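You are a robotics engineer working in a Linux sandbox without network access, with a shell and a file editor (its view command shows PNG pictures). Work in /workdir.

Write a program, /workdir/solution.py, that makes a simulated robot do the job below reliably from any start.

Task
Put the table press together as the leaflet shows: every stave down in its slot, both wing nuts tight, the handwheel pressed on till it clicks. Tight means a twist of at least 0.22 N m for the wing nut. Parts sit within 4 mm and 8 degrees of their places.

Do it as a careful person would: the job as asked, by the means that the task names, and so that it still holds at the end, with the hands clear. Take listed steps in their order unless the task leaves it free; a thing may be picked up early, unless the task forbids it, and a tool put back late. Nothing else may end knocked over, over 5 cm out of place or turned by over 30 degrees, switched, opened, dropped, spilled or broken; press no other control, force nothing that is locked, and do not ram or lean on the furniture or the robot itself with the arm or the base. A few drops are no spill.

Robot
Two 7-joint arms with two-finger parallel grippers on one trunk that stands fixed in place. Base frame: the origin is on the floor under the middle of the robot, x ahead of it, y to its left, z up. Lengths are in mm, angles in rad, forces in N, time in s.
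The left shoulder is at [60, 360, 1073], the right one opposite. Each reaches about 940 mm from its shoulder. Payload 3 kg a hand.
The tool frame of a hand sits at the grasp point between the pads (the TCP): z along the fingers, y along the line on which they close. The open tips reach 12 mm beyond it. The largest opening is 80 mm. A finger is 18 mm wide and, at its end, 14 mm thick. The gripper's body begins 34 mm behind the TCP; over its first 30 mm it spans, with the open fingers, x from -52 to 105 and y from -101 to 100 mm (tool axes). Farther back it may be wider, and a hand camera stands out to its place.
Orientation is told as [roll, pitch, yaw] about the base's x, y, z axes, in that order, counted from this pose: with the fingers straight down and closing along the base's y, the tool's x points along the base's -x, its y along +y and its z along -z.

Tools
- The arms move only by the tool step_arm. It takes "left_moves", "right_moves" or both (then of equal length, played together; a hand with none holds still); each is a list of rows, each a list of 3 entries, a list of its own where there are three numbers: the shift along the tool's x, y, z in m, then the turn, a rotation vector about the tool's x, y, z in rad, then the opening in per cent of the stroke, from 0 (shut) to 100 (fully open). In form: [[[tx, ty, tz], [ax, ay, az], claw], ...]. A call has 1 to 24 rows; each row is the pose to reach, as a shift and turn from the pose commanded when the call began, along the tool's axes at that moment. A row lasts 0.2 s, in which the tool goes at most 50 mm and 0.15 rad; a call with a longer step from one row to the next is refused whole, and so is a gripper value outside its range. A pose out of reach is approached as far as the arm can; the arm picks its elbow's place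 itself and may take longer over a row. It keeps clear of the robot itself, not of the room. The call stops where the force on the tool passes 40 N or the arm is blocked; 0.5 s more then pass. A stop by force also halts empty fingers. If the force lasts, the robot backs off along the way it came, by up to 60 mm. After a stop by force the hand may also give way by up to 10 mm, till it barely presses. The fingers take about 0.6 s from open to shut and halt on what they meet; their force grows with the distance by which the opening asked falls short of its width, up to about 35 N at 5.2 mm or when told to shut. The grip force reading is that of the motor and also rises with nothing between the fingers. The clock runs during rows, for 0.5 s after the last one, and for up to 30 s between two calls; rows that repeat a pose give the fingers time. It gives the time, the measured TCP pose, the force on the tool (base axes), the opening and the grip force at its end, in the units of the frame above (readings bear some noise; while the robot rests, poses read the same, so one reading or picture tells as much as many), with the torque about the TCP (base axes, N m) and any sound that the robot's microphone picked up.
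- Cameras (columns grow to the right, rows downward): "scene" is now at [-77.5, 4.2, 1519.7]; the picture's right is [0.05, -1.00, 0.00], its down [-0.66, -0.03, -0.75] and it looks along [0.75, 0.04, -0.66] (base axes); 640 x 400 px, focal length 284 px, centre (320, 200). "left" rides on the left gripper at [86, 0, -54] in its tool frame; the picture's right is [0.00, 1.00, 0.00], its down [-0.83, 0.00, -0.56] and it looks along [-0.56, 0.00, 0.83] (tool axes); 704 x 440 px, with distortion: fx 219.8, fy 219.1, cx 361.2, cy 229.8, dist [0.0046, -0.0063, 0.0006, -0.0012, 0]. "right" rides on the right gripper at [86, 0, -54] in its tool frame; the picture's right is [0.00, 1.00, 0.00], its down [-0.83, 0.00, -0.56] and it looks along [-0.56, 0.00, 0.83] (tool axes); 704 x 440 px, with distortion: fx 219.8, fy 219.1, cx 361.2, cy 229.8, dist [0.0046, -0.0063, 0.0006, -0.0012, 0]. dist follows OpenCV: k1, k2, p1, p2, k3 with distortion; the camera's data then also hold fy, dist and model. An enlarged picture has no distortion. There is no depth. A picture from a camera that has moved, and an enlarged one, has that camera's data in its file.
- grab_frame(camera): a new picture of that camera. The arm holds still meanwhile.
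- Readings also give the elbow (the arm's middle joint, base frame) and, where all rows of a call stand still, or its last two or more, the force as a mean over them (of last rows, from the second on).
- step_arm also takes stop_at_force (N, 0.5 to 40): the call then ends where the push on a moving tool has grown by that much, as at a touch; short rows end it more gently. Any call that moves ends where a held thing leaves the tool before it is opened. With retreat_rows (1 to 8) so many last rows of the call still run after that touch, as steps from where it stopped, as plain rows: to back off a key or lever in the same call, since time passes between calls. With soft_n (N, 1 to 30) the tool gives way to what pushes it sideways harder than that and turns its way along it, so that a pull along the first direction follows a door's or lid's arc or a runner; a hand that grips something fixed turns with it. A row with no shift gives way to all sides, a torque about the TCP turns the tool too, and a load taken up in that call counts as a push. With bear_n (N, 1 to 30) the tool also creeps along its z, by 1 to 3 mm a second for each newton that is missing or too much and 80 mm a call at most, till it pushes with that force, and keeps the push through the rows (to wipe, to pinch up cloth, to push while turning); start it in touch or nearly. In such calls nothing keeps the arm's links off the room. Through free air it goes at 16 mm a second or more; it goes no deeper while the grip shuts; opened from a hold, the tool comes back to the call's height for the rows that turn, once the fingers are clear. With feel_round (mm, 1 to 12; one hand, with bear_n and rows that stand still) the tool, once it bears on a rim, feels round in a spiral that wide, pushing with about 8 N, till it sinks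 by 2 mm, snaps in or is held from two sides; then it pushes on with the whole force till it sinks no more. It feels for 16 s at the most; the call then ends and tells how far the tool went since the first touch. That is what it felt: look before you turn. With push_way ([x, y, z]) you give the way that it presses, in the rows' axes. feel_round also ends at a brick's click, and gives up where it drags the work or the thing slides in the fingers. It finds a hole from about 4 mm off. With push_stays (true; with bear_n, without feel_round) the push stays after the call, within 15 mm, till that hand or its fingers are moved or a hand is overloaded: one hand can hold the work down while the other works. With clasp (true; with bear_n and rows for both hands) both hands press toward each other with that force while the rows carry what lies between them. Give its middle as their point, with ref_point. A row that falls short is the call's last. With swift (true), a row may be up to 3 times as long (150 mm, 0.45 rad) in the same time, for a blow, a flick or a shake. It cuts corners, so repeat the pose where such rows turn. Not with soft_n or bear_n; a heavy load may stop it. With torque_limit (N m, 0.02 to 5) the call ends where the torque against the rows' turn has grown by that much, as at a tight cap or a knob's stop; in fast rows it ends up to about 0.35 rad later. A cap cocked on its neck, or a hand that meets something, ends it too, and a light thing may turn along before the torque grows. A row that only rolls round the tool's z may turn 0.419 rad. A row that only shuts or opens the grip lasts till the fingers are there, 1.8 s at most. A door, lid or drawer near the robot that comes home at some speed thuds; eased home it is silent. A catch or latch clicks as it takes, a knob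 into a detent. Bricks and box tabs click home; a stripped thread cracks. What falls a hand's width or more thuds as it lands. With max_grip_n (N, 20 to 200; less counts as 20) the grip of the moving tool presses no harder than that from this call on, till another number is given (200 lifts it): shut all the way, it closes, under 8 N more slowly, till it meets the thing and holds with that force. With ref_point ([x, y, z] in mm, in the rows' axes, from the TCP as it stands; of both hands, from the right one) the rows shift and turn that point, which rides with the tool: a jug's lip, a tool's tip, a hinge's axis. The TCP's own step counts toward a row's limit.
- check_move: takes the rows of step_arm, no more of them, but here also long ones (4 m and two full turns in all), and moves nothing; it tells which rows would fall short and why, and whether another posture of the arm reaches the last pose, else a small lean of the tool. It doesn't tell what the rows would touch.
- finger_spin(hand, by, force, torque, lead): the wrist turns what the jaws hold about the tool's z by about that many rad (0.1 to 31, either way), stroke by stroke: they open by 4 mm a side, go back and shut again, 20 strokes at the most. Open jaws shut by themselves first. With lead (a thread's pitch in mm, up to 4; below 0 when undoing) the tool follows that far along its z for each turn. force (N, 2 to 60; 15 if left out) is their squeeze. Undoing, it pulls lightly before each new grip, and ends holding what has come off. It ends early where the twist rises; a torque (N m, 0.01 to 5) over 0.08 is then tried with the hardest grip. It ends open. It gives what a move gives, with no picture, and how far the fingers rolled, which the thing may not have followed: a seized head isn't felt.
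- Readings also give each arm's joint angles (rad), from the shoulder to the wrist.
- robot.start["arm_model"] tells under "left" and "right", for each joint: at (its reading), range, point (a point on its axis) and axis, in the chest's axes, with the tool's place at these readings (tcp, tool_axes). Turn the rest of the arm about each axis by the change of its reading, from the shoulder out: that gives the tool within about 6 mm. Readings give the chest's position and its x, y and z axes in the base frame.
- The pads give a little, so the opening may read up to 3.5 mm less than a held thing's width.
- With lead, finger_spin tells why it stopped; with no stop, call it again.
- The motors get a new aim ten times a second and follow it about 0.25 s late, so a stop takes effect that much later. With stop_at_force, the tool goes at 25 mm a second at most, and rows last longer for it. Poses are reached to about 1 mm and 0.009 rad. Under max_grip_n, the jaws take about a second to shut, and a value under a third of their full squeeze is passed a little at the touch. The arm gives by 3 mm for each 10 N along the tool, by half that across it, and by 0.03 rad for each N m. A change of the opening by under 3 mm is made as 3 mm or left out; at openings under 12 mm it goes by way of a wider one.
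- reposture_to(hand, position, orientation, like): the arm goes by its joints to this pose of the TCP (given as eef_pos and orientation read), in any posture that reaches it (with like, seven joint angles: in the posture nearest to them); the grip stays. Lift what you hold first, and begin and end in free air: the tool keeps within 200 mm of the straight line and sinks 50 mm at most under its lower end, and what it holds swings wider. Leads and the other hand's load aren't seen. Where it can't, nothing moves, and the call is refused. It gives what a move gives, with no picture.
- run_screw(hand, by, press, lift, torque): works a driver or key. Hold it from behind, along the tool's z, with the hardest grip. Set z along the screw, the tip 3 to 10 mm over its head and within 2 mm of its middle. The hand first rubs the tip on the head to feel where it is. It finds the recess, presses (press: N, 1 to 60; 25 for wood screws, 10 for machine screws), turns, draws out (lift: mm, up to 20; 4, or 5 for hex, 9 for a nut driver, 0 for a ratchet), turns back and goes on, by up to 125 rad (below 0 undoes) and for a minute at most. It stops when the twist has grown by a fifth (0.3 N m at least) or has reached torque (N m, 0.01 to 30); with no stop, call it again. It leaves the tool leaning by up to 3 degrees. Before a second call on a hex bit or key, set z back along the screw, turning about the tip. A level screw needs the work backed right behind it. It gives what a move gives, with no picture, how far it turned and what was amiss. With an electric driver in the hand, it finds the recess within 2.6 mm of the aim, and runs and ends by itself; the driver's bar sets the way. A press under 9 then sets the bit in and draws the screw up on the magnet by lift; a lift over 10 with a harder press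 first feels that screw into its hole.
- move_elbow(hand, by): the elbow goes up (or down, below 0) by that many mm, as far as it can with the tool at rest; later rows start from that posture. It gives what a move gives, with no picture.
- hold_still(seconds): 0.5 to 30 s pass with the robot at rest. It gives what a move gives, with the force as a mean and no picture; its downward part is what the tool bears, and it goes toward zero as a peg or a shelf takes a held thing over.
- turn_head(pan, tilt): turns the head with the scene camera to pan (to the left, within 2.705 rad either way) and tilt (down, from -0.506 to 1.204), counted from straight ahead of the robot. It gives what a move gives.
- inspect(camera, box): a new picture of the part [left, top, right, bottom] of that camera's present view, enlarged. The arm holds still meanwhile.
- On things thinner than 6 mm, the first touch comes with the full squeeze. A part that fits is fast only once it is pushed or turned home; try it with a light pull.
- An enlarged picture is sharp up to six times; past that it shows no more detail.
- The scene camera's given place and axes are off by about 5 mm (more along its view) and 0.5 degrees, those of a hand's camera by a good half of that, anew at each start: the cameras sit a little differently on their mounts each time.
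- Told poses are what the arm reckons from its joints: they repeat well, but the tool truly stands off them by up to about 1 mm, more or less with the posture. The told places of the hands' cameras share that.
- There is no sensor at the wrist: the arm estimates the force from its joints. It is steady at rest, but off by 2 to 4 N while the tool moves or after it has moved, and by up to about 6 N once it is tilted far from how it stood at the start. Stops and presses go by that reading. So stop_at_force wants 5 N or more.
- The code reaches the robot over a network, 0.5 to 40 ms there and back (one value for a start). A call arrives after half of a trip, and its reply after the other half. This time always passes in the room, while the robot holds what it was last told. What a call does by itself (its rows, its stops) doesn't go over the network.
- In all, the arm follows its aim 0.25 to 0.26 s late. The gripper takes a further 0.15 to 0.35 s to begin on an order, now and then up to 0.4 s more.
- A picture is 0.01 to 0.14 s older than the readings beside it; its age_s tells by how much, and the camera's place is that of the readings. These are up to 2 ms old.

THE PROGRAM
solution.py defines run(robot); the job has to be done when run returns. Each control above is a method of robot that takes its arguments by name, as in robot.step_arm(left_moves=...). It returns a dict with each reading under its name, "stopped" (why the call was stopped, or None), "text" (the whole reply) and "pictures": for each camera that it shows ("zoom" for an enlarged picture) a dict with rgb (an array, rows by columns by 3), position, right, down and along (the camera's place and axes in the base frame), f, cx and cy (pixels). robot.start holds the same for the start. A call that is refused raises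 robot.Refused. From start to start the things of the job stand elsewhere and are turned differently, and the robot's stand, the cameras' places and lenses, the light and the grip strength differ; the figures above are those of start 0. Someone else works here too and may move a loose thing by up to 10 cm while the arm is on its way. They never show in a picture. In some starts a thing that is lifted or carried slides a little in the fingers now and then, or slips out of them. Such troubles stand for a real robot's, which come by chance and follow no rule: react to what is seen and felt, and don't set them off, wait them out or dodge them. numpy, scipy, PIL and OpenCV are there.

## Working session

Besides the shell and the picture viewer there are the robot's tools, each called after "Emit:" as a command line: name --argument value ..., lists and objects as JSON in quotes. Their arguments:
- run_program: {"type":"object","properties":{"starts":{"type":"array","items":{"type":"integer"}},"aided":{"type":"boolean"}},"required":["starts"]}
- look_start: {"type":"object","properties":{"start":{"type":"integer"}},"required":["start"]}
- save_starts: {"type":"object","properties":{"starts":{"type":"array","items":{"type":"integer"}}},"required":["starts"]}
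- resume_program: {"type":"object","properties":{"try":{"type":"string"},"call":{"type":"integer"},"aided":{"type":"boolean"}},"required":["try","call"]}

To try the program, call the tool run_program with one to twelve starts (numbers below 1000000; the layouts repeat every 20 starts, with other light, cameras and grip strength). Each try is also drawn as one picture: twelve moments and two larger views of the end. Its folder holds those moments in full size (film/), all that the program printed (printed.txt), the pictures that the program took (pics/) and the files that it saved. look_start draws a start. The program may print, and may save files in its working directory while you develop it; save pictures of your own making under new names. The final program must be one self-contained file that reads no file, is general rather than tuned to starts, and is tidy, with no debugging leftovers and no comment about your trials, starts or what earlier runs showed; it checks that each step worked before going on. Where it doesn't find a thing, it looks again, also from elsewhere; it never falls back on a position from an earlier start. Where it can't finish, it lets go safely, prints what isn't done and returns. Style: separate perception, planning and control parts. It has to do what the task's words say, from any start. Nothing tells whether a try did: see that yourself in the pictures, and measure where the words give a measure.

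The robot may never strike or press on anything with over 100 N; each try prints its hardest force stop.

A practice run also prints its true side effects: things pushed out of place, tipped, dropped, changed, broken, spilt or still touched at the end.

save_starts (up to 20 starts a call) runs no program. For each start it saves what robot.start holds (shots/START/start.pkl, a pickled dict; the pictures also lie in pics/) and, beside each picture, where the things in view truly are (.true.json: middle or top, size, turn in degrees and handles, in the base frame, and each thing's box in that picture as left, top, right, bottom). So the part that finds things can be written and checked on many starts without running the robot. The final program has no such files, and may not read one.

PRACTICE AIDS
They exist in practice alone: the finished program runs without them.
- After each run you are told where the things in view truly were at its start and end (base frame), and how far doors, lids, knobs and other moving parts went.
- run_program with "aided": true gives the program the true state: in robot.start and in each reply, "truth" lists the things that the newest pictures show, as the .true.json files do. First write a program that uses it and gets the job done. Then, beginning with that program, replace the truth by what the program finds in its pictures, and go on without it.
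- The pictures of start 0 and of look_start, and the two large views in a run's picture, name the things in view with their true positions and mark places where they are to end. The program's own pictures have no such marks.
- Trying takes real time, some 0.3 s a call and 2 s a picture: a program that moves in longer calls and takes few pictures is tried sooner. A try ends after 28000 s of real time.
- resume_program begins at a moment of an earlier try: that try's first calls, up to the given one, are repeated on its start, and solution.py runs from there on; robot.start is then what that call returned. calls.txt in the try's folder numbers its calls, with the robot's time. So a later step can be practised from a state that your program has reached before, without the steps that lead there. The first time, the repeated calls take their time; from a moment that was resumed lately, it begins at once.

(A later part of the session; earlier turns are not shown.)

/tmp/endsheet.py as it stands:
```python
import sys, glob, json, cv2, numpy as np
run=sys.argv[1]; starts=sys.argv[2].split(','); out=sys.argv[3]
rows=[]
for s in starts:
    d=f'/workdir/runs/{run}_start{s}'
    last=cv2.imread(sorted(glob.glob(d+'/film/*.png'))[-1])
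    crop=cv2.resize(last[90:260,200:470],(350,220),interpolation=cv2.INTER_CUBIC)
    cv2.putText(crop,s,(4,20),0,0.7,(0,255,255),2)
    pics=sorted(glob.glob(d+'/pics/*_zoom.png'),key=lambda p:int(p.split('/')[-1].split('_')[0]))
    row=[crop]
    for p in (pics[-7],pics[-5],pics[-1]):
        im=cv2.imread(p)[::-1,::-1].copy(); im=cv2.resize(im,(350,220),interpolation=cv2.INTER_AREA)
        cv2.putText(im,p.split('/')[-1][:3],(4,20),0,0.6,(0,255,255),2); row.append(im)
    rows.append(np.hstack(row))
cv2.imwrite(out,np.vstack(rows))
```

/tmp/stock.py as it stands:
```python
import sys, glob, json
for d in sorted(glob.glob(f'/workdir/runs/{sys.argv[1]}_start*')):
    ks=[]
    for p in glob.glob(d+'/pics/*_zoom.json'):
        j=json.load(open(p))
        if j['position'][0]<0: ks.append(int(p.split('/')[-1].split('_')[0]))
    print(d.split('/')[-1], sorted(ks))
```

Emit:
run_program --starts '[301,302,303,304,305,306,307,308,309,310]'

```text
start 301: the program ran to its end; ended at 1128 s after 679 calls; force stops 0; side effects: none; picture: runs/044_start301/film.png
truly, at the start (base frame, mm): strainer plate middle [909.0, 346.0, 754.0], turned -3.0 degrees; hoop middle [894.0, 192.0, 755.0], turned 88.0 degrees; press head middle [867.0, -139.0, 797.0], turned 84.0 degrees; stave middle [623.0, 410.0, 798.0], turned -82.0 degrees; stave middle [629.0, 364.0, 798.0], turned -82.0 degrees; stave middle [635.0, 319.0, 798.0], turned -82.0 degrees; stave middle [641.0, 273.0, 798.0], turned -82.0 degrees; stave middle [668.0, 416.0, 798.0], turned -82.0 degrees; stave middle [674.0, 370.0, 798.0], turned -82.0 degrees; stave middle [681.0, 325.0, 798.0], turned -82.0 degrees; stave middle [687.0, 279.0, 798.0], turned -82.0 degrees; stave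 middle [714.0, 422.0, 798.0], turned -82.0 degrees; stave middle [720.0, 377.0, 798.0], turned -82.0 degrees; stave middle [726.0, 331.0, 798.0], turned -82.0 degrees; stave middle [732.0, 285.0, 798.0], turned -82.0 degrees; washer middle [609.0, -238.0, 762.0], turned -85.0 degrees
truly, at the end (base frame, mm): strainer plate middle [790.0, 50.0, 797.0], turned -78.0 degrees; hoop middle [790.0, 50.0, 876.0], turned 104.0 degrees; press head middle [790.0, 51.0, 955.0], turned 90.0 degrees; stave middle [727.0, 50.0, 825.0], turned -180.0 degrees; stave middle [790.0, 113.0, 825.0], turned -90.0 degrees; stave middle [790.0, -13.0, 825.0], turned -90.0 degrees; stave middle [844.0, 19.0, 825.0], turned 150.0 degrees; stave middle [736.0, 19.0, 825.0], turned -150.0 degrees; stave middle [736.0, 82.0, 825.0], turned -30.0 degrees; stave middle [821.0, -4.0, 825.0], turned -60.0 degrees; stave middle [844.0, 81.0, 825.0], turned -149.0 degrees; stave middle [759.0, -4.0, 825.0], turned 60.0 degrees; stave middle [759.0, 104.0, 825.0], turned 120.0 degrees; stave middle [822.0, 104.0, 825.0], turned -120.0 degrees; stave middle [853.0, 50.0, 825.0], turned 179.0 degrees; washer middle [790.0, 153.0, 942.0], turned -135.0 degrees

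start 302: the program ran to its end; ended at 1062 s after 640 calls; force stops 0; side effects: none; picture: runs/044_start302/film.png
truly, at the start (base frame, mm): strainer plate middle [768.0, 515.0, 754.0], turned 134.0 degrees; hoop middle [893.0, 301.0, 755.0], turned -143.0 degrees; press head middle [846.0, -248.0, 797.0], turned -93.0 degrees; stave middle [602.0, 388.0, 798.0], turned -92.0 degrees; stave middle [601.0, 342.0, 798.0], turned -92.0 degrees; stave middle [600.0, 296.0, 798.0], turned -92.0 degrees; stave middle [599.0, 250.0, 798.0], turned -92.0 degrees; stave middle [648.0, 387.0, 798.0], turned -92.0 degrees; stave middle [647.0, 341.0, 798.0], turned -92.0 degrees; stave middle [646.0, 295.0, 798.0], turned -92.0 degrees; stave middle [645.0, 249.0, 798.0], turned -92.0 degrees; stave middle [694.0, 385.0, 798.0], turned -92.0 degrees; stave middle [693.0, 339.0, 798.0], turned -92.0 degrees; stave middle [692.0, 293.0, 798.0], turned -92.0 degrees; stave middle [691.0, 247.0, 798.0], turned -92.0 degrees; washer middle [621.0, -192.0, 762.0], turned -86.0 degrees
truly, at the end (base frame, mm): strainer plate middle [789.0, 51.0, 797.0], turned 104.0 degrees; hoop middle [790.0, 50.0, 876.0], turned -158.0 degrees; press head middle [790.0, 49.0, 955.0], turned -90.0 degrees; stave middle [728.0, 50.0, 825.0], turned 180.0 degrees; stave middle [790.0, 113.0, 825.0], turned -90.0 degrees; stave middle [790.0, -12.0, 825.0], turned -90.0 degrees; stave middle [822.0, 104.0, 825.0], turned -120.0 degrees; stave middle [736.0, 19.0, 825.0], turned -150.0 degrees; stave middle [736.0, 81.0, 825.0], turned -30.0 degrees; stave middle [821.0, -4.0, 825.0], turned -58.0 degrees; stave middle [844.0, 81.0, 825.0], turned -150.0 degrees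; stave middle [759.0, -4.0, 825.0], turned 60.0 degrees; stave middle [759.0, 104.0, 825.0], turned 120.0 degrees; stave middle [844.0, 19.0, 825.0], turned 150.0 degrees; stave middle [853.0, 50.0, 825.0], turned -180.0 degrees; washer middle [790.0, 151.0, 942.0], turned -135.0 degrees

start 303: the program ran to its end; ended at 1185 s after 698 calls; force stops 0; side effects: none; picture: runs/044_start303/film.png
truly, at the start (base frame, mm): strainer plate middle [715.0, 432.0, 754.0], turned 108.0 degrees; hoop middle [889.0, 295.0, 755.0], turned 176.0 degrees; press head middle [865.0, -224.0, 797.0], turned 106.0 degrees; stave middle [618.0, 287.0, 798.0], turned -79.0 degrees; stave middle [627.0, 242.0, 798.0], turned -79.0 degrees; stave middle [636.0, 196.0, 798.0], turned -79.0 degrees; stave middle [645.0, 151.0, 798.0], turned -79.0 degrees; stave middle [663.0, 296.0, 798.0], turned -79.0 degrees; stave middle [672.0, 250.0, 798.0], turned -79.0 degrees; stave middle [681.0, 205.0, 798.0], turned -79.0 degrees; stave middle [690.0, 160.0, 798.0], turned -79.0 degrees; stave middle [709.0, 305.0, 798.0], turned -79.0 degrees; stave middle [718.0, 259.0, 798.0], turned -79.0 degrees; stave middle [726.0, 214.0, 798.0], turned -79.0 degrees; stave middle [735.0, 169.0, 798.0], turned -79.0 degrees; washer middle [601.0, -359.0, 762.0], turned -83.0 degrees
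truly, at the end (base frame, mm): strainer plate middle [790.0, 0.0, 797.0], turned 78.0 degrees; hoop middle [790.0, 0.0, 876.0], turned 130.0 degrees; press head middle [790.0, 0.0, 955.0], turned 90.0 degrees; stave middle [728.0, 0.0, 825.0], turned 180.0 degrees; stave middle [790.0, 62.0, 825.0], turned -90.0 degrees; stave middle [790.0, -62.0, 825.0], turned -90.0 degrees; stave middle [844.0, 31.0, 825.0], turned -150.0 degrees; stave middle [736.0, -32.0, 825.0], turned -150.0 degrees; stave middle [759.0, -54.0, 825.0], turned -120.0 degrees; stave middle [822.0, -54.0, 825.0], turned -60.0 degrees; stave middle [853.0, 0.0, 825.0], turned -180.0 degrees; stave middle [736.0, 31.0, 825.0], turned -30.0 degrees; stave middle [759.0, 54.0, 825.0], turned -60.0 degrees; stave middle [821.0, 54.0, 825.0], turned -121.0 degrees; stave middle [844.0, -31.0, 825.0], turned 150.0 degrees; washer middle [790.0, 102.0, 942.0], turned -30.0 degrees
solution.py:608: RuntimeWarning: Mean of empty slice.
  return (self.spreads[size][direction_bins(runs), spots[..., 1], spots[..., 0]] * shown).mean(-1)
  ret = um.true_divide(

start 304: the program ran to its end; ended at 1431 s after 858 calls; force stops 0; side effects: none; picture: runs/044_start304/film.png
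truly, at the start (base frame, mm): strainer plate middle [896.0, 489.0, 754.0], turned 119.0 degrees; hoop middle [891.0, 282.0, 755.0], turned -15.0 degrees; press head middle [925.0, -336.0, 797.0], turned -84.0 degrees; stave middle [604.0, 478.0, 798.0], turned -86.0 degrees; stave middle [607.0, 432.0, 798.0], turned -86.0 degrees; stave middle [610.0, 386.0, 798.0], turned -86.0 degrees; stave middle [613.0, 340.0, 798.0], turned -86.0 degrees; stave middle [650.0, 481.0, 798.0], turned -86.0 degrees; stave middle [653.0, 435.0, 798.0], turned -86.0 degrees; stave middle [656.0, 389.0, 798.0], turned -86.0 degrees; stave middle [659.0, 343.0, 798.0], turned -86.0 degrees; stave middle [696.0, 484.0, 798.0], turned -86.0 degrees; stave middle [699.0, 438.0, 798.0], turned -86.0 degrees; stave middle [702.0, 392.0, 798.0], turned -86.0 degrees; stave middle [705.0, 346.0, 798.0], turned -86.0 degrees; washer middle [717.0, -289.0, 762.0], turned -70.0 degrees
truly, at the end (base frame, mm): strainer plate middle [790.0, 99.0, 797.0], turned 62.0 degrees; hoop middle [789.0, 100.0, 877.0], turned -1.0 degrees; press head middle [790.0, 100.0, 955.0], turned -90.0 degrees; stave middle [727.0, 100.0, 825.0], turned 180.0 degrees; stave middle [790.0, 163.0, 825.0], turned -90.0 degrees; stave middle [821.0, 46.0, 825.0], turned 120.0 degrees; stave middle [844.0, 69.0, 825.0], turned 150.0 degrees; stave middle [735.0, 68.0, 825.0], turned -150.0 degrees; stave middle [759.0, 46.0, 825.0], turned -120.0 degrees; stave middle [790.0, 38.0, 825.0], turned 90.0 degrees; stave middle [844.0, 131.0, 825.0], turned -149.0 degrees; stave middle [736.0, 131.0, 825.0], turned -30.0 degrees; stave middle [759.0, 154.0, 825.0], turned 120.0 degrees; stave middle [822.0, 154.0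, 825.0], turned -120.0 degrees; stave middle [853.0, 100.0, 825.0], turned -180.0 degrees; washer middle [790.0, 202.0, 942.0], turned -45.0 degrees

start 305: the program ran to its end; ended at 1554 s after 905 calls; force stops 0; side effects: none; picture: runs/044_start305/film.png
truly, at the start (base frame, mm): strainer plate middle [846.0, 456.0, 754.0], turned 51.0 degrees; hoop middle [923.0, 247.0, 755.0], turned -99.0 degrees; press head middle [930.0, -233.0, 797.0], turned -68.0 degrees; stave middle [692.0, 259.0, 798.0], turned -106.0 degrees; stave middle [679.0, 214.0, 798.0], turned -106.0 degrees; stave middle [667.0, 170.0, 798.0], turned -106.0 degrees; stave middle [654.0, 126.0, 798.0], turned -106.0 degrees; stave middle [736.0, 246.0, 798.0], turned -106.0 degrees; stave middle [724.0, 202.0, 798.0], turned -106.0 degrees; stave middle [711.0, 158.0, 798.0], turned -106.0 degrees; stave middle [699.0, 113.0, 798.0], turned -106.0 degrees; stave middle [780.0, 234.0, 798.0], turned -106.0 degrees; stave middle [768.0, 189.0, 798.0], turned -106.0 degrees; stave middle [755.0, 145.0, 798.0], turned -106.0 degrees; stave middle [743.0, 101.0, 798.0], turned -106.0 degrees; washer middle [717.0, -226.0, 762.0], turned -127.0 degrees
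truly, at the end (base frame, mm): strainer plate middle [840.0, -1.0, 797.0], turned 21.0 degrees; hoop middle [842.0, 0.0, 877.0], turned -96.0 degrees; press head middle [839.0, -1.0, 955.0], turned -90.0 degrees; stave middle [778.0, 0.0, 825.0], turned 180.0 degrees; stave middle [786.0, -31.0, 825.0], turned -150.0 degrees; stave middle [840.0, -63.0, 825.0], turned -90.0 degrees; stave middle [871.0, 54.0, 825.0], turned -120.0 degrees; stave middle [809.0, -54.0, 825.0], turned -120.0 degrees; stave middle [809.0, 54.0, 825.0], turned 120.0 degrees; stave middle [840.0, 62.0, 825.0], turned -90.0 degrees; stave middle [894.0, -31.0, 825.0], turned -30.0 degrees; stave middle [786.0, 31.0, 825.0], turned 150.0 degrees; stave middle [871.0, -54.0, 825.0], turned -60.0 degrees; stave middle [894.0, 31.0, 825.0], turned -150.0 degrees; stave middle [902.0, 0.0, 825.0], turned 0.0 degrees; washer middle [841.0, 102.0, 942.0], turned -171.0 degrees

start 306: the program ran to its end; ended at 1085 s after 656 calls; force stops 0; side effects: none; picture: runs/044_start306/film.png
truly, at the start (base frame, mm): strainer plate middle [919.0, 292.0, 754.0], turned -11.0 degrees; hoop middle [874.0, 55.0, 755.0], turned 180.0 degrees; press head middle [883.0, -358.0, 797.0], turned 94.0 degrees; stave middle [604.0, 111.0, 798.0], turned -71.0 degrees; stave middle [619.0, 68.0, 798.0], turned -71.0 degrees; stave middle [634.0, 24.0, 798.0], turned -71.0 degrees; stave middle [648.0, -20.0, 798.0], turned -71.0 degrees; stave middle [648.0, 126.0, 798.0], turned -71.0 degrees; stave middle [663.0, 82.0, 798.0], turned -71.0 degrees; stave middle [677.0, 39.0, 798.0], turned -71.0 degrees; stave middle [692.0, -5.0, 798.0], turned -71.0 degrees; stave middle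 [692.0, 141.0, 798.0], turned -71.0 degrees; stave middle [706.0, 97.0, 798.0], turned -71.0 degrees; stave middle [721.0, 53.0, 798.0], turned -71.0 degrees; stave middle [736.0, 10.0, 798.0], turned -71.0 degrees; washer middle [677.0, -417.0, 762.0], turned -103.0 degrees
truly, at the end (base frame, mm): strainer plate middle [791.0, -100.0, 797.0], turned -41.0 degrees; hoop middle [790.0, -100.0, 876.0], turned 165.0 degrees; press head middle [791.0, -100.0, 955.0], turned 90.0 degrees; stave middle [736.0, -132.0, 825.0], turned -150.0 degrees; stave middle [790.0, -37.0, 825.0], turned -90.0 degrees; stave middle [790.0, -162.0, 825.0], turned -90.0 degrees; stave middle [844.0, -131.0, 825.0], turned -30.0 degrees; stave middle [736.0, -69.0, 825.0], turned -30.0 degrees; stave middle [759.0, -154.0, 825.0], turned -120.0 degrees; stave middle [822.0, -154.0, 825.0], turned -60.0 degrees; stave middle [853.0, -100.0, 825.0], turned 0.0 degrees; stave middle [728.0, -100.0, 825.0], turned 0.0 degrees; stave middle [759.0, -46.0, 825.0], turned -60.0 degrees; stave middle [822.0, -46.0, 825.0], turned -120.0 degrees; stave middle [844.0, -69.0, 825.0], turned -150.0 degrees; washer middle [791.0, 2.0, 942.0], turned -60.0 degrees

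start 307: the program ran to its end; ended at 1076 s after 647 calls; force stops 0; side effects: none; picture: runs/044_start307/film.png
truly, at the start (base frame, mm): strainer plate middle [798.0, 549.0, 754.0], turned -1.0 degrees; hoop middle [835.0, 299.0, 755.0], turned 96.0 degrees; press head middle [848.0, -152.0, 797.0], turned -87.0 degrees; stave middle [591.0, 340.0, 798.0], turned -90.0 degrees; stave middle [591.0, 294.0, 798.0], turned -90.0 degrees; stave middle [591.0, 248.0, 798.0], turned -90.0 degrees; stave middle [591.0, 202.0, 798.0], turned -90.0 degrees; stave middle [637.0, 340.0, 798.0], turned -90.0 degrees; stave middle [637.0, 294.0, 798.0], turned -90.0 degrees; stave middle [637.0, 248.0, 798.0], turned -90.0 degrees; stave middle [637.0, 202.0, 798.0], turned -90.0 degrees; stave middle [683.0, 340.0, 798.0], turned -90.0 degrees; stave middle [683.0, 294.0, 798.0], turned -90.0 degrees; stave middle [683.0, 248.0, 798.0], turned -90.0 degrees; stave middle [683.0, 202.0, 798.0], turned -90.0 degrees; washer middle [640.0, -208.0, 762.0], turned -82.0 degrees
truly, at the end (base frame, mm): strainer plate middle [791.0, 50.0, 797.0], turned -46.0 degrees; hoop middle [790.0, 51.0, 877.0], turned 81.0 degrees; press head middle [790.0, 49.0, 955.0], turned -90.0 degrees; stave middle [728.0, 50.0, 825.0], turned -180.0 degrees; stave middle [790.0, 113.0, 825.0], turned -90.0 degrees; stave middle [790.0, -12.0, 825.0], turned -90.0 degrees; stave middle [821.0, -5.0, 825.0], turned -60.0 degrees; stave middle [736.0, 19.0, 825.0], turned -150.0 degrees; stave middle [736.0, 81.0, 825.0], turned -30.0 degrees; stave middle [821.0, 104.0, 825.0], turned -120.0 degrees; stave middle [844.0, 81.0, 825.0], turned -149.0 degrees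; stave middle [758.0, -4.0, 825.0], turned 60.0 degrees; stave middle [759.0, 104.0, 825.0], turned 120.0 degrees; stave middle [844.0, 19.0, 825.0], turned 150.0 degrees; stave middle [853.0, 50.0, 825.0], turned 0.0 degrees; washer middle [790.0, 152.0, 942.0], turned -90.0 degrees

start 308: the program ran to its end; ended at 1063 s after 625 calls; force stops 0; side effects: none; picture: runs/044_start308/film.png
truly, at the start (base frame, mm): strainer plate middle [792.0, 395.0, 754.0], turned 151.0 degrees; hoop middle [884.0, 194.0, 755.0], turned 82.0 degrees; press head middle [955.0, -411.0, 797.0], turned 123.0 degrees; stave middle [613.0, 274.0, 798.0], turned -95.0 degrees; stave middle [609.0, 228.0, 798.0], turned -95.0 degrees; stave middle [605.0, 182.0, 798.0], turned -95.0 degrees; stave middle [601.0, 136.0, 798.0], turned -95.0 degrees; stave middle [659.0, 270.0, 798.0], turned -95.0 degrees; stave middle [655.0, 224.0, 798.0], turned -95.0 degrees; stave middle [651.0, 178.0, 798.0], turned -95.0 degrees; stave middle [647.0, 132.0, 798.0], turned -95.0 degrees; stave middle [704.0, 266.0, 798.0], turned -95.0 degrees; stave middle [701.0, 220.0, 798.0], turned -95.0 degrees; stave middle [697.0, 175.0, 798.0], turned -95.0 degrees; stave middle [693.0, 129.0, 798.0], turned -95.0 degrees; washer middle [694.0, -382.0, 762.0], turned -106.0 degrees
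truly, at the end (base frame, mm): strainer plate middle [790.0, -50.0, 797.0], turned -119.0 degrees; hoop middle [790.0, -50.0, 876.0], turned 67.0 degrees; press head middle [790.0, -51.0, 955.0], turned 90.0 degrees; stave middle [728.0, -50.0, 825.0], turned 180.0 degrees; stave middle [790.0, 13.0, 825.0], turned -90.0 degrees; stave middle [790.0, -112.0, 825.0], turned -90.0 degrees; stave middle [821.0, 4.0, 825.0], turned -120.0 degrees; stave middle [736.0, -81.0, 825.0], turned -150.0 degrees; stave middle [759.0, -104.0, 825.0], turned -120.0 degrees; stave middle [822.0, -104.0, 825.0], turned -60.0 degrees; stave middle [844.0, -19.0, 825.0], turned -150.0 degrees; stave middle [736.0, -19.0, 825.0], turned -30.0 degrees; stave middle [758.0, 4.0, 825.0], turned 120.0 degrees; stave middle [844.0, -81.0, 825.0], turned 150.0 degrees; stave middle [853.0, -50.0, 825.0], turned 0.0 degrees; washer middle [790.0, 51.0, 942.0], turned -45.0 degrees

start 309: the program ran to its end; ended at 1092 s after 652 calls; force stops 0; side effects: none; picture: runs/044_start309/film.png
truly, at the start (base frame, mm): strainer plate middle [712.0, 477.0, 754.0], turned -178.0 degrees; hoop middle [919.0, 365.0, 755.0], turned 172.0 degrees; press head middle [905.0, -369.0, 797.0], turned 108.0 degrees; stave middle [611.0, 292.0, 798.0], turned -69.0 degrees; stave middle [627.0, 249.0, 798.0], turned -69.0 degrees; stave middle [644.0, 206.0, 798.0], turned -69.0 degrees; stave middle [660.0, 163.0, 798.0], turned -69.0 degrees; stave middle [654.0, 309.0, 798.0], turned -69.0 degrees; stave middle [670.0, 266.0, 798.0], turned -69.0 degrees; stave middle [687.0, 223.0, 798.0], turned -69.0 degrees; stave middle [703.0, 180.0, 798.0], turned -69.0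 degrees; stave middle [697.0, 325.0, 798.0], turned -69.0 degrees; stave middle [713.0, 282.0, 798.0], turned -69.0 degrees; stave middle [730.0, 239.0, 798.0], turned -69.0 degrees; stave middle [746.0, 196.0, 798.0], turned -69.0 degrees; washer middle [664.0, -268.0, 762.0], turned -119.0 degrees
truly, at the end (base frame, mm): strainer plate middle [789.0, 50.0, 797.0], turned 152.0 degrees; hoop middle [790.0, 50.0, 876.0], turned -158.0 degrees; press head middle [789.0, 51.0, 955.0], turned 90.0 degrees; stave middle [790.0, 113.0, 825.0], turned -90.0 degrees; stave middle [790.0, -13.0, 825.0], turned -90.0 degrees; stave middle [821.0, -4.0, 825.0], turned -59.0 degrees; stave middle [844.0, 81.0, 825.0], turned -149.0 degrees; stave middle [728.0, 50.0, 825.0], turned -180.0 degrees; stave middle [736.0, 19.0, 825.0], turned -150.0 degrees; stave middle [821.0, 104.0, 825.0], turned -120.0 degrees; stave middle [853.0, 50.0, 825.0], turned -180.0 degrees; stave middle [736.0, 82.0, 825.0], turned -30.0 degrees; stave middle [759.0, 105.0, 825.0], turned -60.0 degrees; stave middle [759.0, -4.0, 825.0], turned -120.0 degrees; stave middle [844.0, 19.0, 825.0], turned -30.0 degrees; washer middle [790.0, 153.0, 942.0], turned -177.0 degrees

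start 310: the program ran to its end; ended at 1106 s after 665 calls; force stops 0; side effects: none; picture: runs/044_start310/film.png
truly, at the start (base frame, mm): strainer plate middle [672.0, 542.0, 754.0], turned 178.0 degrees; hoop middle [832.0, 285.0, 755.0], turned 67.0 degrees; press head middle [878.0, -238.0, 797.0], turned -107.0 degrees; stave middle [595.0, 385.0, 798.0], turned -89.0 degrees; stave middle [596.0, 339.0, 798.0], turned -89.0 degrees; stave middle [597.0, 293.0, 798.0], turned -89.0 degrees; stave middle [597.0, 247.0, 798.0], turned -89.0 degrees; stave middle [641.0, 386.0, 798.0], turned -89.0 degrees; stave middle [642.0, 340.0, 798.0], turned -89.0 degrees; stave middle [643.0, 294.0, 798.0], turned -89.0 degrees; stave middle [643.0, 248.0, 798.0], turned -89.0 degrees; stave middle [687.0, 387.0, 798.0], turned -89.0 degrees; stave middle [688.0, 341.0, 798.0], turned -89.0 degrees; stave middle [689.0, 295.0, 798.0], turned -89.0 degrees; stave middle [689.0, 249.0, 798.0], turned -89.0 degrees; washer middle [659.0, -215.0, 762.0], turned -106.0 degrees
truly, at the end (base frame, mm): strainer plate middle [791.0, 50.0, 797.0], turned 133.0 degrees; hoop middle [790.0, 50.0, 876.0], turned 67.0 degrees; press head middle [790.0, 49.0, 955.0], turned -90.0 degrees; stave middle [728.0, 50.0, 825.0], turned -180.0 degrees; stave middle [790.0, 113.0, 825.0], turned -90.0 degrees; stave middle [790.0, -12.0, 825.0], turned -90.0 degrees; stave middle [821.0, 104.0, 825.0], turned -120.0 degrees; stave middle [736.0, 19.0, 825.0], turned -150.0 degrees; stave middle [736.0, 81.0, 825.0], turned -30.0 degrees; stave middle [821.0, -4.0, 825.0], turned -60.0 degrees; stave middle [844.0, 81.0, 825.0], turned -149.0 degrees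; stave middle [759.0, -4.0, 825.0], turned 60.0 degrees; stave middle [759.0, 104.0, 825.0], turned 120.0 degrees; stave middle [844.0, 19.0, 825.0], turned 150.0 degrees; stave middle [853.0, 50.0, 825.0], turned 180.0 degrees; washer middle [790.0, 152.0, 942.0], turned -180.0 degrees
```

```bash
cd /workdir; for s in 301 302 303 304 305 306 307 308 309 310; do echo "== $s: printed=[$(cat runs/044_start$s/printed.txt | cut -c1-80 | tr '\n' '|')]"; done; python3 /tmp/stock.py 044; python3 /tmp/endsheet.py 044 301,302,303,304,305 /tmp/e1.png; python3 /tmp/endsheet.py 044 306,307,308,309,310 /tmp/e2.png
```

```text
== 301: printed=[]
== 302: printed=[]
== 304: printed=[]
== 305: printed=[]
== 306: printed=[]
== 307: printed=[]
== 308: printed=[]
== 309: printed=[]
== 310: printed=[]
044_start301 [3, 4, 5, 21]
044_start302 [3, 4, 5, 6]
044_start303 [3, 4, 5, 6, 423, 424, 425, 476, 477, 478, 491, 505]
044_start304 [3, 4, 5, 6, 66, 67, 68, 83, 98, 283, 284, 285, 299, 313, 331, 332, 333, 346, 360]
044_start305 [3, 4, 5, 6, 544, 545, 546, 559, 573, 821, 822, 823, 836, 849]
044_start306 [3, 4, 5, 6]
044_start307 [3, 4, 5, 6]
044_start308 [3, 4, 5, 6]
044_start309 [3, 4, 5, 6, 453, 454, 455]
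044_start310 [3, 4, 5, 21]
```

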